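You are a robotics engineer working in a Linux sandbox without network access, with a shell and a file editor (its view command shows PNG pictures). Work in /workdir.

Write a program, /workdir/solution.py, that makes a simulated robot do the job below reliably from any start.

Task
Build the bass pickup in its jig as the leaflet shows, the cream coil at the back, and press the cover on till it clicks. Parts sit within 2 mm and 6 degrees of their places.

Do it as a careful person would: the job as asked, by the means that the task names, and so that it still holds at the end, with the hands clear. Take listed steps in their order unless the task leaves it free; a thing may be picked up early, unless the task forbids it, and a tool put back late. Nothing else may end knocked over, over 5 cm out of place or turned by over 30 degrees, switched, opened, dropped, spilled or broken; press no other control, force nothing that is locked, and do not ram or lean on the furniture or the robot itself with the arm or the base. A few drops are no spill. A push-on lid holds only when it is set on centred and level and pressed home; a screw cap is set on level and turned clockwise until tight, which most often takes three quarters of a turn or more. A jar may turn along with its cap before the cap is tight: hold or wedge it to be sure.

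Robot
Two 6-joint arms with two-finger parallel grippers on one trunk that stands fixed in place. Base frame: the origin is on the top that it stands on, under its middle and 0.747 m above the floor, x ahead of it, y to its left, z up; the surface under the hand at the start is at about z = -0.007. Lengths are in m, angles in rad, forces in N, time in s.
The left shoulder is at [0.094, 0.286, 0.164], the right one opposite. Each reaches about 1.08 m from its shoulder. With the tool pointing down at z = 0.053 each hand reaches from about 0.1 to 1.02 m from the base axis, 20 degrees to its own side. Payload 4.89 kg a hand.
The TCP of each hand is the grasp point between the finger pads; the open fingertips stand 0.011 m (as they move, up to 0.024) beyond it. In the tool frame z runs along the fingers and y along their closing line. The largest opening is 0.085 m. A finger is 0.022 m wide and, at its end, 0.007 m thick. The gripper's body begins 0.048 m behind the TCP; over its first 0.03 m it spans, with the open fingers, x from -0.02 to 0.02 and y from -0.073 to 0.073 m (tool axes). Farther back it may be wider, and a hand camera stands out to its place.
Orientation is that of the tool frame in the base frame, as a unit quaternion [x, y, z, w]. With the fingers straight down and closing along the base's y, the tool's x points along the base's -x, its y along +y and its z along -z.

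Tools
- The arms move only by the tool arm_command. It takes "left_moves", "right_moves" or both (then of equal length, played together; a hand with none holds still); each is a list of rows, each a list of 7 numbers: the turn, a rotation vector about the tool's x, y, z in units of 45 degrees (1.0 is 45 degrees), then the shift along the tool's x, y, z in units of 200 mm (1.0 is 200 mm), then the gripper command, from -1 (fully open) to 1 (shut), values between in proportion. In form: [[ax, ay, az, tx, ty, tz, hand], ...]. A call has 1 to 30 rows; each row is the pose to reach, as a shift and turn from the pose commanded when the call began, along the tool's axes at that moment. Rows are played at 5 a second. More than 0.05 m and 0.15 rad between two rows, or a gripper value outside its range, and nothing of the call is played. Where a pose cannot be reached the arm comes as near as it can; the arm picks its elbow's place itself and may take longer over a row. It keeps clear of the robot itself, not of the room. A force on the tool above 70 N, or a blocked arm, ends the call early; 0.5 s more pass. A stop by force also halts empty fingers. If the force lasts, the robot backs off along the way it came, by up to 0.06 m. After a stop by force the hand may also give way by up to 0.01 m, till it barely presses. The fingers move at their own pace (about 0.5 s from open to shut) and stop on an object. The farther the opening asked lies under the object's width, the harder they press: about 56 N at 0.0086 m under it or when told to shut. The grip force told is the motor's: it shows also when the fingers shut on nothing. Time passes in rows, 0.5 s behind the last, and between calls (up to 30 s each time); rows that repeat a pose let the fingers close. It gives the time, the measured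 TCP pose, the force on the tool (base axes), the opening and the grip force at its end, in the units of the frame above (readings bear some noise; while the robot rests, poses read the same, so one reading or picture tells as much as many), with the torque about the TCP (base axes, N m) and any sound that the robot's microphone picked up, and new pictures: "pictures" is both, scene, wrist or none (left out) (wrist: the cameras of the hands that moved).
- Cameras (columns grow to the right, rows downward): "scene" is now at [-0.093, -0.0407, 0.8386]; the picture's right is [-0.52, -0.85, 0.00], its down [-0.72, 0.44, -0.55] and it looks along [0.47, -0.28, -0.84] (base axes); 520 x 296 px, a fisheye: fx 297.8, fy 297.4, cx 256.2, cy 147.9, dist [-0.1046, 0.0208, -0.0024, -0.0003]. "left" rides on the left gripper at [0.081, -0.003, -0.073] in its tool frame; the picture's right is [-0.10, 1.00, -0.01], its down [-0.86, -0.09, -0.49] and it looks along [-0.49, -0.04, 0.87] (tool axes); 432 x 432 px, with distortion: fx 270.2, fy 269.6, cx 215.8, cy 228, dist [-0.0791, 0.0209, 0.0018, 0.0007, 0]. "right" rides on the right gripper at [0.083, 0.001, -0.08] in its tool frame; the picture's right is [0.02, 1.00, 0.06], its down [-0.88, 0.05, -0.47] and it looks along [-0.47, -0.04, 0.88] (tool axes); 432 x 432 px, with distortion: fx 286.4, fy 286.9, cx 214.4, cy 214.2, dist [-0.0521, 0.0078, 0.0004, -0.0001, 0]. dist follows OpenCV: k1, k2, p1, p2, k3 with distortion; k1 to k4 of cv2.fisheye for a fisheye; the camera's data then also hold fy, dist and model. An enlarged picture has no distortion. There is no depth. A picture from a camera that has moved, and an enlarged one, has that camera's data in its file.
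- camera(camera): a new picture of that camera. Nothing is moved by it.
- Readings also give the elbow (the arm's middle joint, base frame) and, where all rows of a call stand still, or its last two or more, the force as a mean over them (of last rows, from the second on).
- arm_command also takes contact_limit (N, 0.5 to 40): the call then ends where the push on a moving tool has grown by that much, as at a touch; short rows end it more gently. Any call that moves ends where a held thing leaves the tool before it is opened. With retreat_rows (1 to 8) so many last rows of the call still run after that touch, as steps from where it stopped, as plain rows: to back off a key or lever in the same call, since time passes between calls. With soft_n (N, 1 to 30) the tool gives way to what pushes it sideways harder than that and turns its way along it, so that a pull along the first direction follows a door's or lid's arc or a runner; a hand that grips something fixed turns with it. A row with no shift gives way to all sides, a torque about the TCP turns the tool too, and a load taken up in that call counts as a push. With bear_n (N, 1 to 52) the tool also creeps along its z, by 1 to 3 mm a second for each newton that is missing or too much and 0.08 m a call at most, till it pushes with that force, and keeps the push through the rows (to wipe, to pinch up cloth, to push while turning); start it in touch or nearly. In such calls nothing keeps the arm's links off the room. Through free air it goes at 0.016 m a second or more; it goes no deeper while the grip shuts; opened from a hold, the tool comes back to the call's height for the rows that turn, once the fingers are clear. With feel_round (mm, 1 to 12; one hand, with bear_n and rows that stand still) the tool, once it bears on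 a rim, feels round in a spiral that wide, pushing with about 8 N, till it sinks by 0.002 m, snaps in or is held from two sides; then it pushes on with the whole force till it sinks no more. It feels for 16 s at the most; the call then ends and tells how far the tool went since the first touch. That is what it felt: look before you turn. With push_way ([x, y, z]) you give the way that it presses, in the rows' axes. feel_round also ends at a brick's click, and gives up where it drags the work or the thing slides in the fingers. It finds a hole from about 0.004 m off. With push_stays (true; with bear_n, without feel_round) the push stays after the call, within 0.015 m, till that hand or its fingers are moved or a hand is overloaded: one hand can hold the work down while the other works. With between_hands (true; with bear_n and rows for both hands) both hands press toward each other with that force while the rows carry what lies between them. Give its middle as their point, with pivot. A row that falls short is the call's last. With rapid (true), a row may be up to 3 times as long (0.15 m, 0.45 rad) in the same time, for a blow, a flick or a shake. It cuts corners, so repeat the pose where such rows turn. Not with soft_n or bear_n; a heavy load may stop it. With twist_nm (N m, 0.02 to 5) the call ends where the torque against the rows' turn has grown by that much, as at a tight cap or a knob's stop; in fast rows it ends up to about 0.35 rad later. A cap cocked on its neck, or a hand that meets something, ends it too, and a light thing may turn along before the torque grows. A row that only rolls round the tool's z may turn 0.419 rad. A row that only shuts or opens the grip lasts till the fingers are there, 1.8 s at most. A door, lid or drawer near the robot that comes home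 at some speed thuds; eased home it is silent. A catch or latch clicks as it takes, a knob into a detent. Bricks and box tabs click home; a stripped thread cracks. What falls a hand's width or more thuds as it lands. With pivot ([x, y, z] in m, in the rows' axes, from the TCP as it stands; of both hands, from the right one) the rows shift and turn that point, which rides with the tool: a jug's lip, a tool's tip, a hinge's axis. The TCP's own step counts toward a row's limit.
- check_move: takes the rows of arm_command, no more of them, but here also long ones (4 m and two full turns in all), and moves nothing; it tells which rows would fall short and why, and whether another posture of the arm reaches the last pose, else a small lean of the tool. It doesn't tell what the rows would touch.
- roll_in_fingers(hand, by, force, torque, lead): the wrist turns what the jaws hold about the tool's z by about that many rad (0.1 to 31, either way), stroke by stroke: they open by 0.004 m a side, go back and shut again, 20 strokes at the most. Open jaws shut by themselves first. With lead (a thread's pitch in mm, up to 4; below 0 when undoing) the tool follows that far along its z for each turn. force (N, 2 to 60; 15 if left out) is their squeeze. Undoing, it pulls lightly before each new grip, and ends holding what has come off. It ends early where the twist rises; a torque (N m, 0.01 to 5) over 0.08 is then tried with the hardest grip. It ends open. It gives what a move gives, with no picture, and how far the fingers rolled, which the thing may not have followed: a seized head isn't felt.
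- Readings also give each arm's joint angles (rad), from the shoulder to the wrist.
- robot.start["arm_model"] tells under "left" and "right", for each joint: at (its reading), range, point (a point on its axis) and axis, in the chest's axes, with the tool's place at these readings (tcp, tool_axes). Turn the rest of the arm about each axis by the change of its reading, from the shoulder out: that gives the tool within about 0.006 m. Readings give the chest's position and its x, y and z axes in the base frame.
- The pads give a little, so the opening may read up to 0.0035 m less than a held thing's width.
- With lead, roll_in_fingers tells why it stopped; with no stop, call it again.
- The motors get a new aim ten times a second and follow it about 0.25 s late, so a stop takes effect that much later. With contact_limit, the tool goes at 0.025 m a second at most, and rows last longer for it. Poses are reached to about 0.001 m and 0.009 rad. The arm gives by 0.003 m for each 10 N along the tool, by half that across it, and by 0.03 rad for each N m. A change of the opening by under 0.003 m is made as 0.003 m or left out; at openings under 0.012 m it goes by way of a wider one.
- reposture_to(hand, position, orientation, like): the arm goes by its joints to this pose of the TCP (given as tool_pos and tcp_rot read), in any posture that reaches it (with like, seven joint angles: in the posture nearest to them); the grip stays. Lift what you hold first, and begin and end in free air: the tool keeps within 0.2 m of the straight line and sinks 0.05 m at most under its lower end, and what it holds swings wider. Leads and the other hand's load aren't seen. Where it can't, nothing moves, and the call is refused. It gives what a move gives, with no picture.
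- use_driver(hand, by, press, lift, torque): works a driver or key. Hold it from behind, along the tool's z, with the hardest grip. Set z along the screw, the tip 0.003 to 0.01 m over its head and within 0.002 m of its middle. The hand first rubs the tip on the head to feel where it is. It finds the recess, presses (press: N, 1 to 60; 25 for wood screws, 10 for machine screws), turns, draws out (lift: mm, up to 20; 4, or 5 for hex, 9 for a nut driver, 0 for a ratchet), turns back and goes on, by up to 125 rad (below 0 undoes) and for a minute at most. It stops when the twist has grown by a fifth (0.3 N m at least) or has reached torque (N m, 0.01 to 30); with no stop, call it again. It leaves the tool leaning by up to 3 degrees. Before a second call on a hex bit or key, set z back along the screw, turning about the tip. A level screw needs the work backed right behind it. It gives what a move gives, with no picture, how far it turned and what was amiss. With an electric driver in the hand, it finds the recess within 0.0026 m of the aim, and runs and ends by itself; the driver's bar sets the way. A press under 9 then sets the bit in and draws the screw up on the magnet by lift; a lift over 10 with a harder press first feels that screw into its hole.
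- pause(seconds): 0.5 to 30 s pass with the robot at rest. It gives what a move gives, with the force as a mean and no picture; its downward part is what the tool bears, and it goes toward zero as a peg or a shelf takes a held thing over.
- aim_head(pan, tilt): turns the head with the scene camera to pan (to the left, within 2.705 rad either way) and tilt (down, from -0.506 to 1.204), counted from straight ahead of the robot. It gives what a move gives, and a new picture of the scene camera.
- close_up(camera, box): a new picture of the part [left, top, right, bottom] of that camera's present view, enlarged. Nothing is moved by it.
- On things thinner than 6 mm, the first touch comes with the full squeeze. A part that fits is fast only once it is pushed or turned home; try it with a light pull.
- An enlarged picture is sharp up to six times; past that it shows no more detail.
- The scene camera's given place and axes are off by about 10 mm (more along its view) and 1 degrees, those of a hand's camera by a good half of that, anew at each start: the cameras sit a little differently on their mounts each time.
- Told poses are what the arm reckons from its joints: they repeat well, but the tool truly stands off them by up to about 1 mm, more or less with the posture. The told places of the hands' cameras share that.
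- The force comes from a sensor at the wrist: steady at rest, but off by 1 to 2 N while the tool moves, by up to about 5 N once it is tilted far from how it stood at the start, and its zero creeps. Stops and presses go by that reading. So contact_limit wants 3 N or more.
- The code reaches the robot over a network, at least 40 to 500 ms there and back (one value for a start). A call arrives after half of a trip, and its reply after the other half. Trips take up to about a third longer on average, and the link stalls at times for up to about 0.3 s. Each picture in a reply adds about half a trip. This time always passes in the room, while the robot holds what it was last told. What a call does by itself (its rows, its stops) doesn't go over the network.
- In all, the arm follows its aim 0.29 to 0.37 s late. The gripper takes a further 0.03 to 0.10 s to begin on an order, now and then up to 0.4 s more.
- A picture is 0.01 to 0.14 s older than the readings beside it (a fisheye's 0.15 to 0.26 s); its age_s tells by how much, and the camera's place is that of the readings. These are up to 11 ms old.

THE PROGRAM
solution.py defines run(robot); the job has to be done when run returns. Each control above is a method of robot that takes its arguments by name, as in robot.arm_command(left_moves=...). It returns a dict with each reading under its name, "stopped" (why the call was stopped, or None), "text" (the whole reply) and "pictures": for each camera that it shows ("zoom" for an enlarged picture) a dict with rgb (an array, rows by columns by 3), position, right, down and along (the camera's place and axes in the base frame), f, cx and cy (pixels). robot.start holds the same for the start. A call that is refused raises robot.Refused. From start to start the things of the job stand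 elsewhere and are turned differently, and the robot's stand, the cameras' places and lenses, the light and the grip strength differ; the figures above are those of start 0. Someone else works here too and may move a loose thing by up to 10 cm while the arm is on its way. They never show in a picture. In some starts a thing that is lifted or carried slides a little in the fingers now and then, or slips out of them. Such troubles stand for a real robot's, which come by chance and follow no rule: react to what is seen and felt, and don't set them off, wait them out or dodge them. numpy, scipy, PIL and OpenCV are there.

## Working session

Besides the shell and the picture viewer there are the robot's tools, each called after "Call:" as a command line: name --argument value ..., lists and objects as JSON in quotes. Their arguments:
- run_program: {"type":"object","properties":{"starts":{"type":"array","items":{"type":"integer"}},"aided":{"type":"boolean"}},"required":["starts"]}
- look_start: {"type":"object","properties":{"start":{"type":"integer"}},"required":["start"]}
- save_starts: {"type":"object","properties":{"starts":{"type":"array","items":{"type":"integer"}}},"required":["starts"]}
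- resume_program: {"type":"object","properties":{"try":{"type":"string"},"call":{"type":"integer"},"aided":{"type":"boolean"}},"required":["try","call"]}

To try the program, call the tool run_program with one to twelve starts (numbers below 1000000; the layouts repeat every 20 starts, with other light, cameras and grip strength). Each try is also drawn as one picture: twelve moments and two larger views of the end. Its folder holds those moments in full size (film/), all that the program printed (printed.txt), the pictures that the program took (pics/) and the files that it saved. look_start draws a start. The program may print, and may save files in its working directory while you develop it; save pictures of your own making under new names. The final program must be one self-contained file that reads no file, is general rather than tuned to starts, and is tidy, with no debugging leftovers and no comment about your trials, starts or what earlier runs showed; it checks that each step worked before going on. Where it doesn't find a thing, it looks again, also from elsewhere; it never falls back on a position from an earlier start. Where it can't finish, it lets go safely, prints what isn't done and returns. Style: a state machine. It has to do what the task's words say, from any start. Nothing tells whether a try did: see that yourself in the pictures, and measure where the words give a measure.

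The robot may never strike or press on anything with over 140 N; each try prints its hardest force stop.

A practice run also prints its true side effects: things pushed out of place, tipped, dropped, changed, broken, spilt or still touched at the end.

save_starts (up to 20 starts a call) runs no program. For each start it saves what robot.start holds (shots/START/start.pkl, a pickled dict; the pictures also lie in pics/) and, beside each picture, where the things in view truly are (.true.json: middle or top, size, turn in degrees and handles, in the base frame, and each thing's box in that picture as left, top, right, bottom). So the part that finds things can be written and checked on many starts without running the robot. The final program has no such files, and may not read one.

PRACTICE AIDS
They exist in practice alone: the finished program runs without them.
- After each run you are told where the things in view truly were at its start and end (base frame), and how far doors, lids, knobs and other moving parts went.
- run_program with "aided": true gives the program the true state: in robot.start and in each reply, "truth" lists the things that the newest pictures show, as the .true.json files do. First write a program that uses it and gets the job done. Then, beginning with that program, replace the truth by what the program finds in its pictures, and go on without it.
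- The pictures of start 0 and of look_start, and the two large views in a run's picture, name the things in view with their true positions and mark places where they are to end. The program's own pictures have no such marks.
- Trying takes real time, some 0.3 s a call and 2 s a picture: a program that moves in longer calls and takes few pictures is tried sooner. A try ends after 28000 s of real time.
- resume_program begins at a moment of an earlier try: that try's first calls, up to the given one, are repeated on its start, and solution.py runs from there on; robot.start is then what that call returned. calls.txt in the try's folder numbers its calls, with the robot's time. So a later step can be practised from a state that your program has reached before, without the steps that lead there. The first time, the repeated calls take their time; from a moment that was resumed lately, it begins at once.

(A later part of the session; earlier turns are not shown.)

```bash
cd /workdir; cat dev/src/c_arm.py dev/src/d_bench.py
```

```text
# ---------------------------------------------------------------- arms

WRIST_BACK, WRIST_LINK, SHOULDER_OFFSET = 242, 100, 133
MOST_ROLL = 2.85
WIDE_OPEN = 85.0
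SCATTER = 0.3    # of where a move ends about its aim
PARK_HEIGHT, PARK_RADIUS, PARK_BEARING = 360, 430, 2.0


def fingertip(opening):
    """How far the fingertips stand beyond the TCP."""
    return np.interp(opening, (0, 9, 20.5, 35, 50.6, 68, 85), (24.15, 24.45, 24.65, 23.6, 21.15, 17.1, 11.1))


def hand_blocks(opening):
    """What of the hand hides things from its camera, in the tool frame."""
    tip, inner = fingertip(opening), opening / 2 - 0.3
    spans = [(-38, 38, -75, 75, -140, -50)]
    for side in SIGNS:
        spans += [(-12, 12, side * inner, side * (inner + 9), tip - 38, tip + 0.7),
                  (-14, 14, side * (inner + 2), side * (inner + 22), tip - 50, tip - 18),
                  (-20, 20, side * (inner + 5), side * 75, -80, tip - 42)]
    return blocks_of(*spans)


def finger_points(opening):
    tip = fingertip(opening)
    return np.array([(x, side * (opening / 2 + y), tip - back)
                     for back, thickness in ((0, 7), (10, 7), (20, 10), (30, 17), (42, 28))
                     for x, y, side in product(np.linspace(-11, 11, 5), (0, thickness / 2, thickness), SIGNS)])


HAND_BALLS = np.array([(0, -52, -55, 24), (0, 52, -55, 24), (0, 0, -95, 44), (0, 0, -135, 48), (0, 0, -190, 50),
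                       (0, 0, -WRIST_BACK, 65), (85, 0, -90, 36)], float)


class Arm:
    """One arm with its gripper and hand camera."""

    def __init__(self, robot, side):
        self.robot, self.side = robot, side
        self.outward = 1 if side == "left" else -1
        self.base = (np.array(robot.start["arm_model"][side]["point"][0]) + robot.start["chest position"]) * 1000
        self.read(robot.start)
        self.aim = self.pose           # the commanded pose, which the rows of a call start from
        self.doubt = SCATTER ** 2      # the variance of its place
        self.width = WIDE_OPEN
        self.lens = robot.start["pictures"][side]
        self.mount = inv(self.pose) @ camera_pose(self.lens)
        self.correction = np.eye(4)
        self.calibrated = False
        self.jig_height = None

    def read(self, reply):
        rotation = Rotation.from_quat(reply[f"{self.side}_tcp_rot"]).as_matrix()
        self.pose = pose_of(np.array(reply[f"{self.side}_tool_pos"]) * 1000, rotation)
        self.opening = reply[f"{self.side}_opening"] * 1000
        self.heard = str(reply.get("heard") or "")

    def pan(self, pose):
        """The bearing of the plane that the arm folds in."""
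        x, y, _ = apply(pose, (0, 0, -WRIST_BACK)) - self.base
        return np.arctan2(y, x) + self.outward * np.arcsin(min(SHOULDER_OFFSET / np.hypot(x, y), 1))

    def roll(self, pose):
        """About how far the last joint is turned from the middle of its range."""
        return wrap(heading(pose) - self.pan(pose))

    def may_reach(self, pose):
        """A quick test of the last joint's range and of the nearness to the arm's own base."""
        return abs(self.roll(pose)) < MOST_ROLL and norm((apply(pose, (0, 0, -WRIST_BACK)) - self.base)[:2]) > 220

    def balls(self, pose):
        """Balls (x, y, z, radius) that enclose the hand's body, its camera and the wrist."""
        pan = self.pan(pose)
        across = np.array([-np.sin(pan), np.cos(pan), 0])
        back = np.cross(across, pose[:3, 2])
        knee = apply(pose, (0, 0, -WRIST_BACK)) + WRIST_LINK * back / norm(back)
        return np.vstack([np.c_[apply(pose, HAND_BALLS[:, :3]), HAND_BALLS[:, 3]],
                          (*knee, 70), (*knee + self.outward * SHOULDER_OFFSET * across, 70)])

    def path(self, goals, stride):
        """Poses on straight lines through the goals, turning the way that the last joint can go."""
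        poses = [self.aim]
        for goal in goals:
            start = poses[-1]
            first, last = (self.pan(end) + self.roll(end) for end in (start, goal))
            level = turn(z=-first) @ start
            tilt = pose_step(inv(level) @ turn(z=-last) @ goal)[3:]
            way = place(goal) - place(start)
            count = int(max(norm(way) / stride, (abs(last - first) + norm(tilt)) / 0.14)) + 1
            for share in np.arange(1, count + 1) / count:
                rotation = turn(z=first + share * (last - first)) @ level @ turn(*share * tilt)
                poses.append(pose_of(place(start) + share * way, rotation))
        return poses[1:]

    def rows(self, poses):
        steps = [pose_step(inv(self.aim) @ pose) for pose in poses]
        grip = float(np.clip(1 - 2 * self.width / WIDE_OPEN, -1, 1))
        return {f"{self.side}_moves": [np.r_[step[3:] / (PI / 4), step[:3] / 200, grip].tolist() for step in steps]}

    def command(self, poses, **options):
        """Plays one call; tells whether it ran to its end."""
        reply = self.robot.arm_command(**self.rows(poses), **options)
        self.read(reply)
        note('  cmd', self.side[0], len(poses), place(self.pose), 'err', pose_step(inv(poses[-1]) @ self.pose) * MR, 'F', reply[self.side + '_force'], 'open', self.opening, reply[self.side + '_gripper_force'], options or '', reply['stopped'] or '', self.heard, 't', reply['time_s'])  # DEV
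        self.follow(poses, reply["stopped"])
        return not reply["stopped"]

    def follow(self, poses, stopped):
        """Keeps track of the commanded pose, weighing what was asked against what is measured."""
        goal, way = poses[-1], place(poses[-1]) - place(self.aim)
        if stopped:
            goal = min(poses, key=lambda pose: norm(place(pose) - place(self.pose)))
            goal = shift(*way * (way @ (place(self.pose) - place(goal))) / (way @ way + 1e-9)) @ goal
        miss, turned = pose_step(inv(goal) @ self.pose), norm(pose_step(inv(self.aim) @ goal)[3:])
        if norm(miss[:3]) > 2.5 or norm(miss[3:]) > 0.025:
            goal, self.doubt = self.pose, SCATTER ** 2
        elif norm(way) > 1:
            self.doubt += (0.002 * norm(way)) ** 2 + 0.001
            gain = self.doubt / (self.doubt + SCATTER ** 2)
            goal = goal @ step_pose(np.r_[gain * miss[:3], 0.1 * (turned > 0.02) * miss[3:]])
            self.doubt *= 1 - gain
        self.aim = goal

    def move(self, *goals, stride=40, **options):
        """Goes through the goals; tells whether nothing stopped it."""
        poses = self.path(goals, stride)
        return all(self.command(poses[i:i + 20], **options) for i in range(0, len(poses), 20))

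    def reach(self, *goals, stride=40):
        """Moves through free air; tells whether the tool got to the last goal."""
        self.move(*goals, stride=stride)
        miss = pose_step(inv(goals[-1]) @ self.pose)
        return norm(miss[:3]) < 5 and norm(miss[3:]) < 0.05

    def can_reach(self, *goals):
        poses = self.path(goals, 40)
        picks = np.unique(np.linspace(0, len(poses) - 1, 30).round().astype(int))
        try:
            return "every row is in reach" in self.robot.check_move(**self.rows([poses[i] for i in picks]))["text"]
        except self.robot.Refused:
            return False

    def grip(self, width):
        self.width = width
        self.command([self.aim] * 3)

    def rise_to(self, z, stride=40):
        return self.pose[2, 3] >= z or self.move(at_height(self.aim, z), stride=stride)

    def swing(self, x, y):
        """Goes round its own base, high over everything, to above a place."""
        self.rise_to(PARK_HEIGHT)
        ends = [place(self.pose)[:2] - self.base[:2], (x, y) - self.base[:2]]
        radii = np.linspace(*(norm(end) for end in ends), 9)
        bearings = np.linspace(*(np.arctan2(end[1], end[0]) for end in ends), 9)
        rolls = np.linspace(self.roll(self.pose), 0, 9)
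        goals = []
        for radius, bearing, roll in list(zip(radii, bearings, rolls))[1:]:
            spot = shift(*self.base[:2], PARK_HEIGHT) @ shift(radius * np.cos(bearing), radius * np.sin(bearing))
            goals.append(spot @ turn(z=self.pan(spot @ DOWN) + roll) @ DOWN)
        return self.move(*goals, stride=48)

    def park(self):
        bearing = self.outward * PARK_BEARING
        return self.swing(*self.base[:2] + PARK_RADIUS * np.array([np.cos(bearing), np.sin(bearing)]))

    def look(self, point, field, screens=()):
        """An enlarged view of so many mm round a point."""
        box = zoom_box(self.lens, apply(inv(self.pose @ self.mount @ self.correction), point), field)
        picture = self.robot.close_up(camera=self.side, box=box)["pictures"]["zoom"]
        View.call = self.robot.calls  # DEV
        return View(picture, self.correction, [(self.pose, hand_blocks(self.opening)), *screens])


# ---------------------------------------------------------------- the kit and the bench

FLAT = np.eye(4)
LYING = turn(y=PI / 2)


SURE = 0.53    # the agreement at which a hand camera's fit is believed


@dataclass(eq=False)
class Kind:
    """A sort of part and how it is handled."""
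    name: str
    shape: Shape
    brightness: tuple    # range of its log brightness against the picture's
    redness: tuple       # range of its log red against green
    depth: float         # how far the fingertips reach below its top
    proud: float         # how far its top stands, seated, over what lies under the fingertips
    entry: float         # how high over its seat it first meets the assembly
    guided: float        # below this height over its seat it can only go home
    squeeze: float = 8   # how far under its width the fingers are told to go
    push: float = 5      # the force at which lowering it ends
    snaps: bool = False

    @property
    def is_pole(self):
        return isinstance(self.shape, Pole)

    @property
    def field(self):
        return 60 if self.is_pole else 125

    def has_colour(self, view, pose):
        tone = view.tone(self.shape, pose)
        return (tone is not None and self.redness[0] < tone[0] - tone[1] < self.redness[1]
                and self.brightness[0] < tone.mean() - view.brightness < self.brightness[1])


@dataclass(eq=False)
class Thing:
    kind: Kind
    pose: np.ndarray
    mark: float
    likely: bool = True

    @property
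    def upright(self):
        return self.pose[2, 2] > (0.95 if self.kind.is_pole else 0.8)


@dataclass(eq=False)
class Step:
    """A part to be put into a seat, given in the jig's frame or in that of the step that holds it."""
    name: str
    kind: Kind
    offset: np.ndarray
    holder: object = None
    done: bool = False

    @property
    def seat(self):
        return self.holder.seat @ self.offset if self.holder else self.offset


def leaflet_steps(scale):
    coil = coil_shape(scale)
    magnet = Kind("magnet", magnet_shape(scale), (-3, 0.15), (-0.3, 0.3), depth=5.5, proud=7, entry=7, guided=2, push=4)
    cream = Kind("cream coil", coil, (0.1, 3), (-0.3, 0.35), depth=7, proud=13, entry=6, guided=2)
    black = Kind("black coil", coil, (-3, 0.1), (-0.3, 0.35), depth=3.5, proud=0, entry=13, guided=4.8)
    pole = Kind("pole", Pole(scale), (-0.5, 3), (-0.3, 0.3), depth=9, proud=3.8, entry=20, guided=13, push=8)
    cover = Kind("cover", cover_shape(scale), (-3, 3), (0.35, 3), depth=11, proud=22, entry=24, guided=4,
                 squeeze=6, snaps=True)
    steps = [Step("magnet", magnet, shift(z=magnet.shape.half[2]))]
    coil_height = SADDLE_TOP * scale + coil.half[2]
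    coils = [Step(kind.name, kind, shift(0, side * 11.27 * scale, coil_height)) for kind, side in ((cream, 1), (black, -1))]
    poles = [Step(f"pole {number} of the {holder.name}", pole, shift(x * scale, 0, pole.shape.half[2] - coil_height), holder)
             for holder in coils for number, x in enumerate(POLE_PLACES, 1)]
    return steps + coils + poles + [Step("cover", cover, shift(z=cover.shape.half[2]))]


class Bench:
    """What is known of the kit's board, of the assembly in the jig and of the parts that lie about."""

    def __init__(self, pose, scale):
        self.pose = self.jig = pose
        self.scale = scale
        self.steps = leaflet_steps(scale)
        self.loose = []
        table = BOARD_TOP - 12
        self.fixtures = scale * blocks_of(
            (-2000, 2000, -2000, 2000, table - 200, table),
            (-303, 303, -114, 197, table, BOARD_TOP),
            (105, 267, -57, 37, table, BOARD_TOP + 10),
            *[(x - 3, x + 3, -80, -52, table, BOARD_TOP + 6.2) for x in (-205, -155)])
        leaning = pose @ shift(0, 205 * scale, table * scale) @ turn(x=-0.45)
        self.leaflet = leaning, blocks_of((-300, 300, 0, 200, 0, 305))
        self.refresh()

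    def refresh(self):
        """Joins the jig and all that is seated in it into one shape."""
        self.assembly = shape = jig_shape(self.scale)
        for step in self.steps:
            if step.done:
                part = step.kind.shape
                shape.blocks = np.vstack([shape.blocks, part.blocks + place(step.seat) + [[0.3], [-0.3]]])
                if not step.kind.is_pole:
                    edges = np.hstack([apply(step.seat, part.edges[:, :3]), part.edges[:, 3:]])
                    shape.edges = np.vstack([shape.edges, edges])
        self.solids = np.vstack([self.fixtures, shape.blocks])

    @property
    def board_top(self):
        return self.pose[2, 3] + BOARD_TOP * self.scale

    def ground(self, points):
        """The height of the highest fixed thing under each point."""
        local = apply(inv(self.pose), points)[:, None, :2]
        under = ((local >= self.solids[:, 0, :2]) & (local <= self.solids[:, 1, :2])).all(axis=2)
        return self.pose[2, 3] + np.where(under, self.solids[:, 1, 2], -np.inf).max(axis=1)

    def settle(self, shape, pose, eye):
        """Slides a pose along the line of sight to where the shape rests on what is under it."""
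        sight = (place(pose) - eye) / (pose[2, 3] - eye[2])
        feet = apply(pose, np.linspace(-1, 1, 17)[:, None] * [shape.half[0] - shape.half[1], 0, 0])
        bottom = pose[2, 3] - shape.rise(pose)
        levels = np.unique(self.solids[:, 1, 2]) + self.pose[2, 3]
        level = max(level for level in levels if self.ground(feet + sight * (level - bottom)).max() > level - 0.01)
        return shift(*sight * (level - bottom)) @ pose

    def is_taken(self, pose, things):
        """Whether a place lies within a seated part or within one of these things."""
        owners = [(self.jig @ step.seat, step.kind) for step in self.steps if step.done]
        owners += [(thing.pose, thing.kind) for thing in things]
        return any(block_distance(place(inv(owner) @ pose)[None], kind.shape.blocks)[0] < 2.5 for owner, kind in owners)

    def sightings(self, views, kind, middle, reach, count):
        """Where parts of a kind seem to rest in an area, the likeliest first."""
        shape, found = kind.shape, []
        for rest in (FLAT, LYING) if kind.is_pole else (FLAT,):
            yaws = np.arange(0, PI, 0.06) if not kind.is_pole else [0] if rest is FLAT else np.arange(0, PI, 0.13)
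            cell = 1.2 if not kind.is_pole else 0.7 if rest is FLAT else 1.0
            centre = np.add(middle, (0, 0, shape.rise(rest)))
            tried = 0
            for guess in scan(views, shape, rest, centre, reach, cell, yaws, 10 * count):
                view = central_view(views, guess)
                if tried < count and kind.has_colour(view, guess):
                    tried += 1
                    guess = self.settle(shape, guess, place(view.camera))
                    pose = refine([view], shape, guess, level_spread(guess))
                    found.append(Thing(kind, pose, agreement([view], shape, pose)))
        return sorted(found, key=lambda thing: -thing.mark)

    def clearance(self, arm, pose, opening, ignored=None):
        """How far a hand in this pose stays from everything but one thing."""
        balls = np.vstack([np.pad(apply(pose, finger_points(opening)), ((0, 0), (0, 1))), arm.balls(pose)])
        solids = [(self.pose, self.solids - [[0, 0, 0], [0, 0, 3]]), self.leaflet]
        solids += [(thing.pose, thing.kind.shape.blocks) for thing in self.loose if thing.likely and thing is not ignored]
        return min((block_distance(apply(inv(frame), balls[:, :3]), blocks) - balls[:, 3]).min() for frame, blocks in solids)

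    def free_spots(self, radius):
        """Places on the bare board with nothing within the radius."""
        ring = np.vstack([circle(0, 0, share * radius, 16)[:, :3] for share in (0.3, 0.65, 1)])
        for x, y in product(range(-270, 271, 30), range(-80, 161, 30)):
            spot = self.pose @ shift(x, y, BOARD_TOP * self.scale)
            if np.allclose(self.ground(apply(spot, ring)), self.board_top) and all(
                    block_distance(place(inv(thing.pose) @ spot)[None], thing.kind.shape.blocks)[0] > radius
                    for thing in self.loose):
                yield spot


def level_spread(pose, rise=0.1):
    """A spread that leaves a thing free to slide and to turn about the vertical, but not to tilt."""
    upward = np.abs(pose[2, :3]) > 0.7
    return np.r_[np.where(upward, rise, 3), np.where(upward, 0.1, 0.002)]
```

```bash
cd /workdir; sed -n 1,330p dev/src/e_job.py
```

```text
# ---------------------------------------------------------------- measuring

def along_sight(pose, view, shares):
    """The pose moved along the line of sight by these shares of its distance."""
    return [shift(*share * (place(pose) - place(view.camera))) @ pose for share in shares]


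def find_jig(views, middle, reach, yaws):
    """Fits a jig of nominal size, which may seem nearer or farther than it is; gives pose and agreement."""
    shape, fits = jig_shape(1.0), [(shift(*middle), 0.0)]
    for rough in scan(views, shape, FLAT, middle, reach, 1.5, yaws, 4):
        guesses = [pose @ shift(x, y) @ turn(z=yaw)
                   for pose in along_sight(rough, views[0], np.arange(-0.12, 0.121, 0.015))
                   for x, y, yaw in product(range(-6, 7, 2), range(-4, 5, 1), (-0.02, 0.02))]
        fits.append(best_fit(views, shape, [rough] + guesses, (10, 10, 20, 0.02, 0.02, 0.1)))
    return max(fits, key=lambda fit: fit[1])


def back_side_first(views, pose):
    """Turns a jig's pose so that its red tab is at the back."""
    shape = jig_shape(1.0)

    def redness(option):
        tones = [view.tone(shape, option) for view in views]
        return sum(tone[0] - tone[1] for tone in tones if tone is not None)

    return max(pose, pose @ turn(z=PI), key=redness)


def solve_mount(sights, rough, scale):
    """From (view, fitted jig) pairs: the jig's pose, the kit's scale, the camera's correction, the miss in pixels."""
    points = np.array(list(product((-55, 0, 55), (-35, 35), (-3, 7))), float)

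    def unpack(values):
        return shift(*values[:3]) @ turn(z=values[3]), scale or values[4], step_pose(values[5:])

    def misses(values):
        jig, size, correction = unpack(values)
        seen = [view.project(apply(view.camera @ inv(view.told @ correction) @ jig, points * size))
                - view.project(apply(fitted, points)) for view, fitted in sights]
        return np.r_[np.ravel(seen), values[5:] / [8, 8, 8, 0.02, 0.02, 0.02], values[4] - 1]

    start = np.r_[place(rough), heading(rough), 1, np.zeros(6)]
    solution = least_squares(misses, least_squares(misses, start).x, loss="cauchy", x_scale="jac")
    return (*unpack(solution.x), np.median(np.abs(solution.fun)))


def alike(first, second):
    step = pose_step(inv(first) @ second)
    return norm(step[:3]) < 10 and abs(first[:3, 1] @ second[:3, 1]) > 0.85


def squared_hold(hold):
    """A part's pose in the tool frame once the shut fingers have centred and squared it."""
    return shift(hold[0, 3], 0, hold[2, 3]) @ turn(y=np.arctan2(hold[0, 2], hold[2, 2]))


def levelled(pose):
    return shift(*place(pose)) @ turn(z=heading(pose))


# ---------------------------------------------------------------- the job

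LOOK_HEIGHT = 75.0     # the first look at a part is from this far over its grasp
CARRY_HEIGHT = 48.0    # what travels stays this far over the board
MOST_VISITS = 24       # of one state for one step
SHUFFLES = ((0, 0), (0, 0), (0.6, 0), (-0.6, 0), (1.3, 0), (-1.3, 0))    # where a part is offered to its seat, in turn
PITCH = 0.96           # of the hand that takes a lying pole to stand it up


class Job:
    """The state machine: each state is a method that returns the next one."""

    def __init__(self, robot):
        self.robot = robot
        self.arms = [Arm(robot, "right"), Arm(robot, "left")]
        self.arm = None                # the arm that is not parked
        self.bench = None
        self.head_correction = np.eye(4)
        self.target = None             # the thing being fetched
        self.hold = None               # its pose in the tool frame
        self.gap = 0.0                 # the room between each finger and it on the way down
        self.first_view = None
        self.offers = 0                # how often the held part was offered to its seat
        self.snapped = False
        self.unswept = []              # places still to be searched with a hand camera
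        self.misses = []               # sightings that a closer look did not bear out
        self.failed_grasps = []
        self.visits = Counter()

    def run(self):
        state = self.clear
        while state:
            self.visits[state] += 1
            note('STATE', state.__name__, self.step.name if self.bench and self.step else '')  # DEV
            state = state() if self.visits[state] <= MOST_VISITS else self.give_up

    @property
    def step(self):
        return next((step for step in self.bench.steps if not step.done), None)

    @property
    def width(self):
        return 2 * self.step.kind.shape.half[1]

    # ---- helpers

    def head_views(self, pan=0.0, tilt=1.1):
        lens = self.robot.aim_head(pan=pan, tilt=tilt)["pictures"]["scene"]
        boxes = [zoom_box(lens, apply(inv(camera_pose(lens)), (x, y, 0)), 370) for x, y in product((130, 430), (300, 0, -300))]
        return [View(self.robot.close_up(camera="scene", box=box)["pictures"]["zoom"], self.head_correction) for box in boxes]

    def use(self, arm):
        """Makes this the working arm, or with None parks both."""
        if arm is not self.arm:
            if self.arm:
                self.arm.park()
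            self.arm = arm
            if arm:
                arm.swing(*place(self.bench.pose)[:2])
                if not arm.calibrated:
                    self.calibrate(self.bench.pose, self.bench.scale)
                self.bench.jig = at_height(self.bench.jig, arm.jig_height or self.bench.jig[2, 3])

    def calibrate(self, rough, scale=None):
        """Looks at the jig from many sides to learn how the working arm's camera sits; gives the jig's pose and scale."""
        arm, sights = self.arm, []
        for yaw, roll, pitch, height in ((PI / 2, 0, 0, 130), (PI / 2, 0, 0, 65), (0, -0.5, 0, 90), (0, 0, 0.4, 80),
                                         (0, 0.5, 0, 90), (-PI / 2, 0, 0.5, 80), (-PI / 2, 0, -0.3, 100),
                                         (-PI / 2, 0, 0, 190), (-PI / 2, 0, 0, 65)):
            attitude = turn(z=arm.outward * yaw) @ turn(arm.outward * roll, pitch) @ DOWN
            arm.move(shift(*place(rough)) @ attitude @ shift(-15, 0, -height))
            view = arm.look(place(rough), 160 if sights else 240)
            pose, mark = self.sight_jig(view, rough)
            keep('sight', view, 'jig', 1.0, pose, mark)  # DEV
            if mark > 0.5:
                rough = rough if sights else at_height(levelled(pose), rough[2, 3])
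                sights.append((view, pose))
        if len(sights) < 5:
            return None
        jig, scale, correction, miss = solve_mount(sights, rough, scale)
        note('  CAL', arm.side, place(jig), heading(jig), 'scale', scale * 100, pose_step(correction) * MR, 'miss', miss)  # DEV
        if miss > 2:
            return None
        arm.correction, arm.calibrated, arm.jig_height = correction, True, jig[2, 3]
        return jig, scale

    def sight_jig(self, view, rough):
        """Where a jig of nominal size would have to be to look like the one in the view."""
        if self.bench is None:
            return find_jig([view], place(rough), 35, heading(rough) + np.array([-0.04, 0, 0.04]))
        jig, offsets = self.bench.jig, np.arange(-14, 14.1, 1.0)
        guesses = [pose @ shift(x, y) for pose in along_sight(jig, view, (-0.04, 0, 0.04)) for x, y in product(offsets, offsets)]
        pose, mark = best_fit([view], self.bench.assembly, [jig] + guesses, (10, 10, 10, 0.02, 0.02, 0.05))
        return along_sight(pose, view, [1 / self.bench.scale - 1])[0], mark

    def track_jig(self, screen):
        """Measures the jig anew, past a thing (pose, shape) that hides some of it; tells whether it showed."""
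        bench = self.bench
        view = self.arm.look(place(bench.jig), 150, [(screen[0], screen[1].blocks + [[-1], [1]])])
        guesses = [bench.jig @ shift(x, y) for x, y in product(range(-5, 6), repeat=2)]
        pose, mark = best_fit([view], bench.assembly, [bench.jig] + guesses, (3, 3, 0.01, 0.0002, 0.0002, 0.02), 2)
        note('  jig', pose_step(inv(bench.pose) @ pose) * MR, mark)  # DEV
        keep('jig', view, bench.assembly, bench.scale, pose, mark)  # DEV
        if mark > 0.4:
            bench.jig = at_height(levelled(pose), bench.jig[2, 3])
        return mark > 0.4

    def doubt(self, thing):
        """What speaks against a sighting: its place among look-alikes, an odd rest, closer looks in vain."""
        x, y, _ = place(inv(self.bench.pose) @ thing.pose) / self.bench.scale
        on_leaflet, on_label, on_jig = y > 205 and abs(x) < 320, -295 < x < -170 and -118 < y < -95, abs(x) < 55 and abs(y) < 35
        in_vain = sum(miss.kind is thing.kind and apart(miss.pose, thing.pose) < 8 for miss in self.misses)
        return 0.3 * on_leaflet + 0.1 * (on_label or on_jig) + 0.15 * in_vain

    def catalogue(self, views):
        """Lists the parts that are still needed as the head camera shows them."""
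        bench = self.bench
        needed = Counter(step.kind for step in bench.steps if not step.done)
        bench.loose = []
        for view in views:
            view.camera = view.told @ self.head_correction
            view.screens = [(bench.jig, bench.assembly.blocks)]
        for kind in sorted(needed, key=lambda kind: -kind.shape.half.prod()):
            things = bench.sightings(views, kind, (290, 0, bench.board_top), (290, 430), 100 if kind.is_pole else 50)
            for thing in things:
                if kind.is_pole and thing.upright:
                    thing.mark += np.clip(shine(central_view(views, thing.pose), kind.shape, thing.pose), -0.05, 0.25)
                thing.mark -= self.doubt(thing)
            rank = 0
            for thing in sorted(things, key=lambda thing: -thing.mark):
                if rank < needed[kind] + 2 * kind.is_pole and thing.mark > 0.42 and not bench.is_taken(thing.pose, bench.loose):
                    thing.likely, rank = rank < needed[kind], rank + 1
                    bench.loose.append(thing)
                    note('  seen', kind.name, place(thing.pose), np.degrees(heading(thing.pose)), thing.upright, thing.mark)  # DEV

    def spot(self, view, kind, middle, reach):
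        """The best fit of a kind of part in an area of a hand camera's view, leaving out the other known things."""
        bench, shape, fits = self.bench, kind.shape, []
        others = [thing for thing in bench.loose if thing is not self.target and thing.likely]
        near = [seen for seen in bench.sightings([view], kind, middle, reach, 12) if not bench.is_taken(seen.pose, others)]
        for seen in near[:4]:
            guesses = [shift(x, y) @ pose for pose in along_sight(seen.pose, view, np.arange(-0.1, 0.101, 0.01))
                       for x, y in product(range(-2, 3), repeat=2)]
            fits.append(best_fit([view], shape, [seen.pose] + guesses, level_spread(seen.pose, 3)))
        return Thing(kind, *max(fits, key=lambda fit: fit[1], default=(shift(*middle), 0.0)))

    def grasps(self, arm, leans):
        """Ways to take the target, as (tool pose, gap), the best first."""
        thing, options = self.target, []
        shape, round_one = thing.kind.shape, thing.kind.is_pole and thing.upright
        frame = thing.pose if thing.upright else levelled(thing.pose)
        top = shape.half[2] if thing.upright else shape.half[0]
        depth = min(thing.kind.depth, 2 * top - 1.3)
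        for yaw, offset, lean, gap in product(np.arange(0, 2 * PI, PI / 12 if round_one else PI),
                                              (0,) if thing.kind.is_pole else (0, -8, 8, -16, 16, -24, 24), leans, (5, 2.5)):
            pose = (frame @ turn(z=yaw) @ shift(offset, 0, top - depth + 8 * abs(np.sin(lean))) @ turn(y=lean)
                    @ DOWN @ shift(z=-fingertip(self.width)))
            if arm.may_reach(pose):
                room = self.bench.clearance(arm, pose, self.width + 2 * gap, thing)
                cost = (max(0, 6 - room) + 3 * max(0, 2 - room) + abs(offset) / 10 + 4 * abs(lean) + (5 - gap) * 1.2
                        + 0.2 * abs(arm.roll(pose)) + 2 * sum(alike(pose, failed) for failed in self.failed_grasps))
                options.append((cost, pose, gap))
        return sorted(options, key=lambda option: option[0])

    def plan_grasp(self):
        """Picks an arm and a hold for the target that are within reach; tells whether there is one."""
        for leans, dearest in (((0,), 12), ((0, -0.3, 0.3, -0.55, 0.55), 40)):
            for arm in sorted(self.arms, key=lambda arm: arm is not self.arm):
                refused = []
                for cost, pose, gap in self.grasps(arm, leans):
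                    if cost > dearest or any(norm(pose_step(inv(pose) @ other)[3:]) < 0.24 for other in refused):
                        continue
                    self.use(arm)
                    above = shift(z=LOOK_HEIGHT) @ pose
                    if arm.calibrated and arm.can_reach(*self.route(above), pose):
                        self.hold, self.gap = inv(pose) @ self.target.pose, gap
                        note('  plan', arm.side, 'cost', cost, 'gap', gap, 'yaw', np.degrees(heading(pose)), 'lean', pose[2, 0], 'refused', len(refused))  # DEV
                        return True
                    refused.append(pose)
        return False

    def route(self, goal):
        """Waypoints to a pose, by way of the jig when that is no great detour."""
        hub = at_height(self.bench.pose, max(goal[2, 3], self.arm.pose[2, 3]))
        if min(apart(self.arm.pose, hub), apart(hub, goal), apart(self.arm.pose, goal)) < 100:
            return [goal]
        return [pose_of(place(hub), DOWN), goal]

    def lift(self, below):
        """Raises the tool till what reaches so far below it may travel."""
        return self.arm.rise_to(self.bench.board_top + CARRY_HEIGHT + below, stride=15)

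    def holding(self):
        return abs(self.arm.opening - self.width) < 3

    def measure_hold(self):
        """Measures how the target sits in the fingers; tells whether it showed."""
        arm, kind = self.arm, self.target.kind
        held = arm.pose @ self.hold
        view = arm.look(place(held), kind.field)
        still = refine([view], kind.shape, held, (0.3, 0.3, 0.05, 0.002, 0.003, 0.005))
        still_mark = agreement([view], kind.shape, still)
        pinch = arm.pose @ shift(z=fingertip(self.width) - kind.depth / 2)
        slid = [pinch @ shift(x, 0, z) @ turn(y=angle) @ inv(pinch) @ held
                for x, z, angle in product(range(-10, 11), range(-4, 9), np.arange(-0.3, 0.31, 0.03))]
        pose, mark = best_fit([view], kind.shape, [held] + slid, (1.5, 0.3, 1.5, 0.004, 0.04, 0.005), prior=held)
        note('  hold still', pose_step(inv(held) @ still) * MR, still_mark, 'free', pose_step(inv(held) @ pose) * MR, mark, 'SLID' * (mark >= still_mark + 0.07))  # DEV
        if mark < still_mark + 0.07:
            pose, mark = still, still_mark
        keep('hold', view, kind.name, self.bench.scale, pose, mark)  # DEV
        self.hold = inv(arm.pose) @ pose
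        return mark > 0.45

    def facing(self, frame, tool):
        """A tool pose given in a frame that may be turned end for end, whichever suits the wrist."""
        return min((frame @ turn(z=yaw) @ tool for yaw in (0, PI)), key=lambda pose: abs(self.arm.roll(pose)))

    def tool_for_seat(self, height, shuffle=(0, 0)):
        """The aim that holds the target so high over its seat. A turn finer than the arm can make is left out."""
        arm = self.arm
        goal = self.facing(self.bench.jig @ self.step.seat @ shift(*shuffle, height), inv(self.hold))
        if norm(pose_step(inv(arm.pose) @ goal)[3:]) > 0.01:
            return goal
        foot = apply(self.hold, (0, 0, -self.step.kind.shape.half[2]))
        return pose_of(apply(goal, foot) - arm.pose[:3, :3] @ foot, arm.aim)

    def let_go(self):
        self.arm.grip(self.width + 7)
        self.arm.move(self.arm.aim @ shift(z=-20), stride=8)
        self.lift(25)

    def find_stage(self, radius, attitudes):
        """A free spot on the board where the hand can take these poses, given from the spot; None without one."""
        arm, bench, asked = self.arm, self.bench, 0
        for spot in sorted(bench.free_spots(radius), key=lambda spot: apart(spot, arm.pose) + 0.5 * apart(spot, bench.pose)):
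            stages = [spot @ turn(z=yaw) for yaw in np.arange(0, 2 * PI, PI / 6)]
            for stage in sorted(stages, key=lambda stage: abs(arm.roll(stage @ attitudes[0]))):
                poses = [stage @ attitude for attitude in attitudes]
                if all(arm.may_reach(pose) and bench.clearance(arm, pose, self.width + 8) > 2 for pose in poses):
                    if arm.can_reach(*self.route(at_height(poses[0], arm.pose[2, 3])), *poses):
                        note('  stage', place(stage), np.degrees(heading(stage)), asked)  # DEV
                        return stage
                    asked += 1
                    if asked > 60:
                        return None
        return None

    def lower_onto(self, goal):
        """Carries the held part over to a tool pose and lowers it till it touches; tells whether it is still held."""
        arm = self.arm
        if arm.reach(*self.route(at_height(goal, max(arm.pose[2, 3], goal[2, 3] + 8))), stride=25):
            if arm.move(shift(z=5) @ goal, stride=5, contact_limit=8):
                arm.move(shift(z=-3) @ goal, stride=1.5, contact_limit=3)
        return self.holding()

    # ---- states

    def clear(self):
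        for arm in self.arms:
            arm.park()
        return self.find_bench

    def find_bench(self):
        """Finds the jig with the head camera, then measures it and both cameras' errors."""
        self.use(None)
        again = self.visits[self.find_bench] - 1
        views = self.head_views(0.2 * np.sin(2 * again), 1.1 - 0.02 * again)
```

```bash
cd /workdir; sed -n 330,620p dev/src/e_job.py; cat dev/build.py dev/common.py dev/ov.py
```

```text
        views = self.head_views(0.2 * np.sin(2 * again), 1.1 - 0.02 * again)
        rough, mark = find_jig(views, np.array([300, 0, 20]), (280, 400), np.arange(0, PI, 0.06))
        note('  rough', place(rough), heading(rough), mark)  # DEV
        if mark < 0.6:
            return self.find_bench
        rough = back_side_first(views, rough)
        self.arm = self.arms[again % 2]
        self.arm.swing(*place(rough)[:2])
        eye = place(views[0].camera)
        measured = self.calibrate(levelled(along_sight(rough, views[0], [(20 - rough[2, 3]) / (rough[2, 3] - eye[2])])[0]))
        if measured is None:
            return self.find_bench
        self.bench = Bench(*measured)
        seeming = along_sight(rough, views[0], [self.bench.scale - 1])[0]
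        self.head_correction = inv(views[0].told) @ self.bench.pose @ inv(seeming) @ views[0].told
        note('  head', pose_step(self.head_correction) * MR)  # DEV
        self.catalogue(views)
        return self.choose

    def survey(self):
        self.use(None)
        again = self.visits[self.survey] - 1
        self.catalogue(self.head_views(0.1 * np.sin(2 * again)))
        return self.choose

    def sweep(self):
        """Searches the whole top with a hand camera, beginning where the part was last seen."""
        bench, kind = self.bench, self.step.kind
        if self.visits[self.sweep] == 1:
            last = self.target.pose if self.target else bench.pose
            spots = [shift(x, y, bench.board_top) for x, y in product(range(60, 541, 120), range(-360, 361, 120))]
            self.unswept = [at_height(last, bench.board_top)] + sorted(spots, key=lambda spot: apart(spot, last))
        self.use(self.arm or self.arms[0])
        arm, self.target = self.arm, None
        arm.width = WIDE_OPEN
        while self.unswept:
            spot = self.unswept.pop(0)
            stations = [spot @ turn(z=yaw) @ turn(y=lean) @ DOWN @ shift(-30, 0, -190)
                        for lean, yaw in product((0, -0.45), np.arange(0, 2 * PI, PI / 2))]
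            station = next((pose for pose in stations if arm.may_reach(pose) and bench.clearance(arm, pose, WIDE_OPEN) > 15
                            and arm.can_reach(*self.route(pose))), None)
            if station is not None and arm.reach(*self.route(station)):
                thing = self.spot(arm.look(place(spot), 200, [(bench.jig, bench.assembly.blocks)]), kind, place(spot), 75)
                note('  swept', place(spot), place(thing.pose), thing.mark)  # DEV
                if thing.mark - self.doubt(thing) > 0.45:
                    bench.loose.append(thing)
                    return self.choose
        return self.give_up

    def choose(self):
        if self.step is None:
            return self.finish
        things = [thing for thing in self.bench.loose if thing.kind is self.step.kind]
        if not things:
            return self.survey if self.visits[self.survey] < 2 + self.visits[self.grasp] else self.sweep
        self.target = max(things, key=lambda thing: thing.mark)
        return self.locate

    def locate(self):
        """Takes a first close look at the target."""
        thing, bench = self.target, self.bench
        if not self.plan_grasp():
            return self.pass_over
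        arm, kind = self.arm, thing.kind
        arm.width = self.width + 45
        if not arm.reach(*self.route(shift(z=LOOK_HEIGHT) @ thing.pose @ inv(self.hold))):
            return self.pass_over
        self.first_view = arm.look(place(thing.pose), kind.field + 40, [(bench.jig, bench.assembly.blocks)])
        seen = self.spot(self.first_view, kind, place(thing.pose) - (0, 0, kind.shape.rise(thing.pose)), 25)
        note('  first', place(seen.pose) - place(thing.pose), seen.upright, seen.mark)  # DEV
        keep('first', self.first_view, kind.name, bench.scale, seen.pose, seen.mark)  # DEV
        if seen.mark < SURE - 0.05:
            return self.pass_over
        moved = apart(seen.pose, thing.pose)
        thing.pose, thing.likely = seen.pose, True
        return self.locate if moved > 15 else self.grasp

    def pass_over(self):
        """The target is not where it seemed to be, or out of reach."""
        self.misses.append(self.target)
        self.bench.loose.remove(self.target)
        if self.arm:
            self.lift(25)
        return self.survey if self.target.mark > 0.62 else self.choose

    def grasp(self):
        """Measures the target from just over it, and takes it."""
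        thing, bench = self.target, self.bench
        if not self.plan_grasp():
            return self.pass_over
        arm, kind = self.arm, thing.kind
        goal = thing.pose @ inv(self.hold)
        arm.width = self.width + 2 * self.gap + 14
        if not arm.reach(shift(z=LOOK_HEIGHT) @ goal, shift(z=kind.depth + 22) @ goal, stride=20):
            return self.pass_over
        view = arm.look(place(thing.pose), kind.field, [(bench.jig, bench.assembly.blocks)])
        guesses = along_sight(thing.pose, self.first_view, np.r_[0, -0.1:0.101:0.003])
        both, _ = best_fit([self.first_view, view], kind.shape, guesses, level_spread(thing.pose, 3))
        pose = refine([view], kind.shape, both, level_spread(both))
        mark = agreement([view], kind.shape, pose)
        note('  second', place(pose), 'moved', place(pose) - place(thing.pose), 'foot', pose[2, 3] - kind.shape.rise(pose) - self.bench.board_top, 'uv', place(inv(self.bench.pose) @ pose)[:2] / self.bench.scale, mark)  # DEV
        keep('second', view, kind.name, bench.scale, pose, mark)  # DEV
        if mark < SURE:
            return self.pass_over
        thing.pose, goal = pose, pose @ inv(self.hold)
        arm.grip(self.width + 2 * self.gap)
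        arm.move(goal, stride=4, contact_limit=5)
        if arm.pose[2, 3] - goal[2, 3] < kind.depth - 1.5:
            arm.grip(self.width - kind.squeeze)
        if arm.width > self.width or not self.holding():
            note('  GRASP FAILED')  # DEV
            self.failed_grasps.append(goal)
            self.let_go()
            return self.locate
        self.hold, self.offers = squared_hold(inv(arm.pose) @ pose), 0
        bench.loose.remove(thing)
        self.lift(arm.pose[2, 3] - pose[2, 3] + kind.shape.rise(pose))
        if not self.holding():
            return self.dropped
        return self.carry if thing.upright else self.stand_up

    def stand_up(self):
        """Lays a lying pole on a free spot, takes it there with the hand pitched, and sets it down on its end."""
        arm, kind = self.arm, self.target.kind
        radius, _, half = kind.shape.half
        if self.hold[0, 2] > 0:
            self.hold = self.hold @ turn(y=PI)
        lying = shift(z=radius) @ LYING
        pitched = [shift(half - 6.2, 0, 1.2) @ turn(y=angle) @ DOWN @ shift(11, 0, -fingertip(self.width))
                   for angle in np.linspace(0, PITCH, 8)]
        slant_hold = inv(pitched[-1]) @ lying
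        raising = [shift(z=half + 14) @ turn(y=angle) @ inv(slant_hold) for angle in np.linspace(PI / 2, 0, 7)]
        stage = self.find_stage(30, [lying @ inv(self.hold), pitched[4], pitched[-1], raising[3], shift(z=half) @ inv(slant_hold)])
        if stage is None:
            return self.set_down
        if not self.lower_onto(stage @ lying @ inv(self.hold)):
            return self.dropped
        stage = shift(z=(arm.pose @ self.hold)[2, 3] - radius - stage[2, 3]) @ stage
        arm.grip(self.width + 5)
        arm.move(*[stage @ shift(z=1) @ pose for pose in pitched])
        arm.move(stage @ shift(z=-0.3) @ pitched[-1])
        arm.grip(self.width - kind.squeeze)
        self.hold = squared_hold(inv(arm.pose) @ stage @ lying)
        if not (self.holding() and arm.move(*[stage @ pose for pose in raising], stride=10) and self.holding()):
            return self.dropped
        self.measure_hold()
        if not self.lower_onto(stage @ shift(z=half) @ inv(self.hold)):
            return self.dropped
        return self.release

    def set_down(self):
        """Puts the held part on a free spot, to be taken anew."""
        arm, shape = self.arm, self.target.kind.shape
        self.lift(50)
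        held = arm.pose @ self.hold
        rest = FLAT if held[2, 2] > 0.8 else turn(z=-heading(arm.pose)) @ pose_of((0, 0, 0), held)
        attitude = shift(z=shape.rise(rest)) @ rest @ inv(self.hold)
        stage = self.find_stage(shape.half.max() + 12, [attitude])
        if not self.lower_onto(self.target.pose @ inv(self.hold) if stage is None else stage @ attitude):
            return self.dropped
        return self.release

    def release(self):
        """Leaves the held part where it has been lowered."""
        self.target.pose = self.arm.pose @ self.hold
        if self.target.upright:
            self.target.pose = levelled(self.target.pose)
        self.bench.loose.append(self.target)
        self.let_go()
        return self.locate

    def carry(self):
        over = self.tool_for_seat(self.target.kind.entry + 12)
        self.arm.move(at_height(over, max(over[2, 3], self.arm.pose[2, 3])), stride=25)
        return self.insert if self.holding() else self.dropped

    def insert(self):
        """Lines the held part up with its seat and lowers it in by touch."""
        arm, kind = self.arm, self.target.kind
        if self.offers == len(SHUFFLES) or not self.measure_hold():
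            return self.set_down
        shuffle = SHUFFLES[self.offers]
        if not self.offers:
            if not self.track_jig((arm.pose @ self.hold, kind.shape)):
                return self.set_down
            arm.move(self.tool_for_seat(kind.entry + 7), stride=8)
            arm.move(self.tool_for_seat(kind.entry + 3), stride=3, contact_limit=5)
            if not self.holding():
                return self.dropped
            self.measure_hold()
        self.offers += 1
        arm.move(self.tool_for_seat(kind.entry + 1.5, shuffle), stride=3)
        arm.move(self.tool_for_seat(max(0, kind.depth - kind.proud) - 0.5, shuffle), stride=2, contact_limit=kind.push)
        short = (arm.pose @ self.hold)[2, 3] - (self.bench.jig @ self.step.seat)[2, 3]
        note('  inserted', place(inv(self.bench.jig @ self.step.seat) @ arm.pose @ self.hold), 'REFUSED' * int(short > kind.guided))  # DEV
        if short > kind.guided and self.holding():
            arm.move(shift(z=max(kind.entry + 4 - short, 4)) @ arm.aim, stride=5)
            return self.insert if self.holding() else self.dropped
        self.let_go()
        return self.verify

    def verify(self):
        """Looks whether the part sits in its seat."""
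        arm, bench, step = self.arm, self.bench, self.step
        kind = step.kind
        arm.grip(WIDE_OPEN)
        self.track_jig((bench.jig @ step.seat, kind.shape))
        seat = bench.jig @ step.seat
        view = arm.look(place(seat) + (0, 0, kind.shape.half[2]), kind.field, [(bench.jig, bench.assembly.blocks)])
        if kind.is_pole:
            guesses, spread = [seat @ shift(z=z) for z in np.arange(0, 14, 0.5)], (0.1, 0.1, 5, 0.003, 0.003, 0.003)
        else:
            guesses = [seat @ shift(z=z) @ turn(y=angle) for z, angle in product(range(7), np.r_[0, -0.09:0.1:0.03])]
            spread = (0.5, 0.5, 3, 0.01, 0.03, 0.02)
        pose, mark = best_fit([view], kind.shape, guesses, spread, prior=seat)
        miss = pose_step(inv(seat) @ pose)
        note('  VERIFY', step.name, miss * MR, mark, kind.has_colour(view, pose))  # DEV
        keep('verify', view, kind.name, bench.scale, pose, mark)  # DEV
        shown = mark > SURE and kind.has_colour(view, pose)
        in_line = norm(miss[:2]) < 1.5 and norm(miss[3:]) < 0.05
        self.target.pose = pose if shown else seat
        if shown and in_line and abs(miss[2]) < 1 and self.snapped == kind.snaps:
            return self.accept
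        if kind.is_pole or (shown and in_line and miss[2] < kind.guided + 2):
            return self.press
        return self.take_back

    def press(self):
        """Pushes the part home with the shut fingers, the cover till it clicks, and feels how high it then stands."""
        arm, kind = self.arm, self.step.kind
        top = self.bench.jig @ self.step.seat @ shift(z=kind.shape.half[2])
        tool = self.facing(top, DOWN @ shift(z=-fingertip(0)))
        arm.grip(0)
        arm.move(shift(z=16) @ tool, stride=15)
        arm.move(shift(z=-3) @ tool, stride=2.5, contact_limit=4)
        for force in (25, 40, 52) if kind.snaps else (12, 25):
            note('  felt', arm.pose[2, 3] - tool[2, 3])  # DEV
            if self.snapped or (not kind.snaps and arm.pose[2, 3] - tool[2, 3] < 1):
                break
            arm.command([arm.aim] * 12, bear_n=force)
            self.snapped = kind.snaps and any(sound in arm.heard for sound in ("snap", "click"))
            arm.aim = shift(z=-0.4 * force) @ arm.pose
            arm.move(shift(z=6) @ arm.pose, stride=4)
            arm.move(shift(z=-3) @ tool, stride=2, contact_limit=4)
        height = arm.pose[2, 3] - tool[2, 3]
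        note('  PRESSED', height, self.snapped)  # DEV
        self.lift(25)
        if height < -1.8:
            return self.survey
        return self.accept if height < 1.2 and self.snapped == kind.snaps else self.take_back

    def accept(self):
        step, bench = self.step, self.bench
        miss = pose_step(inv(bench.jig @ step.seat) @ self.target.pose)
        step.offset = step.offset @ shift(*np.clip(miss[:2] / 2, -0.3, 0.3)) @ turn(z=np.clip(miss[5], -0.01, 0.01))
        step.done = True
        bench.refresh()
        self.visits.clear()
        return self.choose

    def take_back(self):
        """The part is not in its seat: it counts as lying about again."""
        self.bench.loose.append(self.target)
        return self.locate

    def dropped(self):
        self.target.pose = self.arm.pose @ self.hold
        self.let_go()
        return self.survey

    def finish(self):
        self.arm.width = WIDE_OPEN
        self.arm.rise_to(self.bench.board_top + 200)
        print("The pickup is built and its cover has clicked home.")

    def give_up(self):
        steps = [step.name for step in self.bench.steps if not step.done] if self.bench else ["all: the jig was not found"]
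        print("Not done:", ", ".join(steps))


def run(robot):
    robot = Counting(robot)  # DEV
    Job(robot).run()
import sys,glob,os
d=os.path.dirname(os.path.abspath(__file__))
src=''.join(open(f).read() for f in sorted(glob.glob(d+'/src/[a-z]_*.py')))
if 'final' in sys.argv:
    src=''.join(l for l in src.splitlines(True) if not l.rstrip().endswith('# DEV'))
else:
    src+='''

MR = np.array([1, 1, 1, 1e3, 1e3, 1e3])
np.set_printoptions(precision=2, suppress=True, linewidth=200, legacy='1.25')
class Counting:
    def __init__(s, robot): s.robot, s.calls, s.start, s.Refused = robot, 0, robot.start, robot.Refused
    def __getattr__(s, name):
        def call(**kw):
            r = getattr(s.robot, name)(**kw); s.calls += 1; Counting.n = s.calls
            return r
        return call
def keep(tag, view, shape, scale, pose, mark):
    import pickle
    if not isinstance(shape, str): shape = (shape.edges, shape.blocks)
    with open('fits.pkl', 'ab') as f:
        pickle.dump(dict(tag=tag, call=view.call, camera=view.camera, screens=view.screens, shape=shape, scale=scale, pose=pose, mark=mark), f)
def note(*a):
    with open('dev.log', 'a') as f:
        print(getattr(Counting, 'n', 0), *[round(float(x), 2) if isinstance(x, (float, np.floating)) else x for x in a], file=f)
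'''
    if len(sys.argv)>1: src+=open(sys.argv[1]).read()
open(d+'/../solution.py','w').write(src)
compile(src,'solution.py','exec'); print(len(src.splitlines()),'lines')
import json,glob,time,pickle,sys,os
D=os.path.dirname(os.path.abspath(__file__))
for f in sorted(glob.glob(D+'/src/[a-z]_*.py')): exec(compile(open(f).read(),f,'exec'))
np.set_printoptions(precision=2,suppress=True,linewidth=190,legacy='1.25')
MR = np.array([1, 1, 1, 1e3, 1e3, 1e3])
def note(*a): print(*[round(float(x), 2) if isinstance(x, (float, np.floating)) else x for x in a])
def keep(*a): pass
def load(f):
    d=json.load(open(f[:-4]+'.json')); d['rgb']=cv2.imread(f)[...,::-1].copy(); return d
def rgb(v): return np.clip(np.exp(v.image)-25,0,255).astype(np.uint8)
def overlay(v,shape,pose,size=380,field=None,text='',dots=True):
    c=v.project(place(pose)); k=size/(field*v.pixels_per_mm(pose)) if field else size/len(v.image)
    M=np.array([[k,0,size/2-k*c[0]],[0,k,size/2-k*c[1]]]) if field else np.array([[k,0,0],[0,k,0]])
    im=cv2.warpAffine(getattr(v,'rgb',None) if hasattr(v,'rgb') else rgb(v),M,(size,size),flags=cv2.INTER_CUBIC)
    if dots:
      for p in v.project(apply(pose,v.outline(shape,pose)[:,:3])): cv2.circle(im,tuple(np.round(M@np.r_[p,1]*8).astype(int)),6,(0,255,255),-1,cv2.LINE_AA,3)
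    cv2.putText(im,text,(2,12),0,.4,(255,255,0),1); return im
def sheet(ims,cols,fn=D+'/../pics/m.png'):
    ims=list(ims)
    while len(ims)%cols: ims.append(ims[0]*0)
    cv2.imwrite(fn,np.vstack([np.hstack(ims[i:i+cols]) for i in range(0,len(ims),cols)])[...,::-1])
def fits(run):
    out=[]
    with open(run+'/fits.pkl','rb') as f:
        while True:
            try: e=pickle.load(f); e['run']=run; out.append(e)
            except EOFError: return out
def view_of(e):
    n=[int(l.split()[0]) for l in open(e['run']+'/calls.txt') if 'close_up' in l].index(e['call'])
    p=load(sorted(glob.glob(e['run']+'/pics/*_zoom.png'),key=lambda f:int(os.path.basename(f).split('_')[0]))[n]); v=View(p,np.eye(4),e['screens']); v.camera=e['camera']; v.rgb=p['rgb']; return v
from common import *
# ov.py run cols size call[,call..] | tag
def shape_of(e):
    s=e['scale']; k=e['shape']
    if not isinstance(k,str): sh=jig_shape(s); sh.edges,sh.blocks=k; return sh
    return {'jig':jig_shape,'magnet':magnet_shape,'pole':Pole,'cover':cover_shape}.get(k,coil_shape)(s)
def tile(e,size,field=None,dots=True): return overlay(view_of(e),shape_of(e),e['pose'],size,field,'%s %d %s %.2f'%(e['run'].split('start')[1],e['call'],e['tag'],e['mark']),dots)
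if __name__=='__main__':
    F=fits(D+'/../runs/'+sys.argv[1]); sel=sys.argv[4].split(',')
    sheet([tile(e,int(sys.argv[3])) for e in F if str(e['call']) in sel or e['tag'] in sel],int(sys.argv[2]))
```

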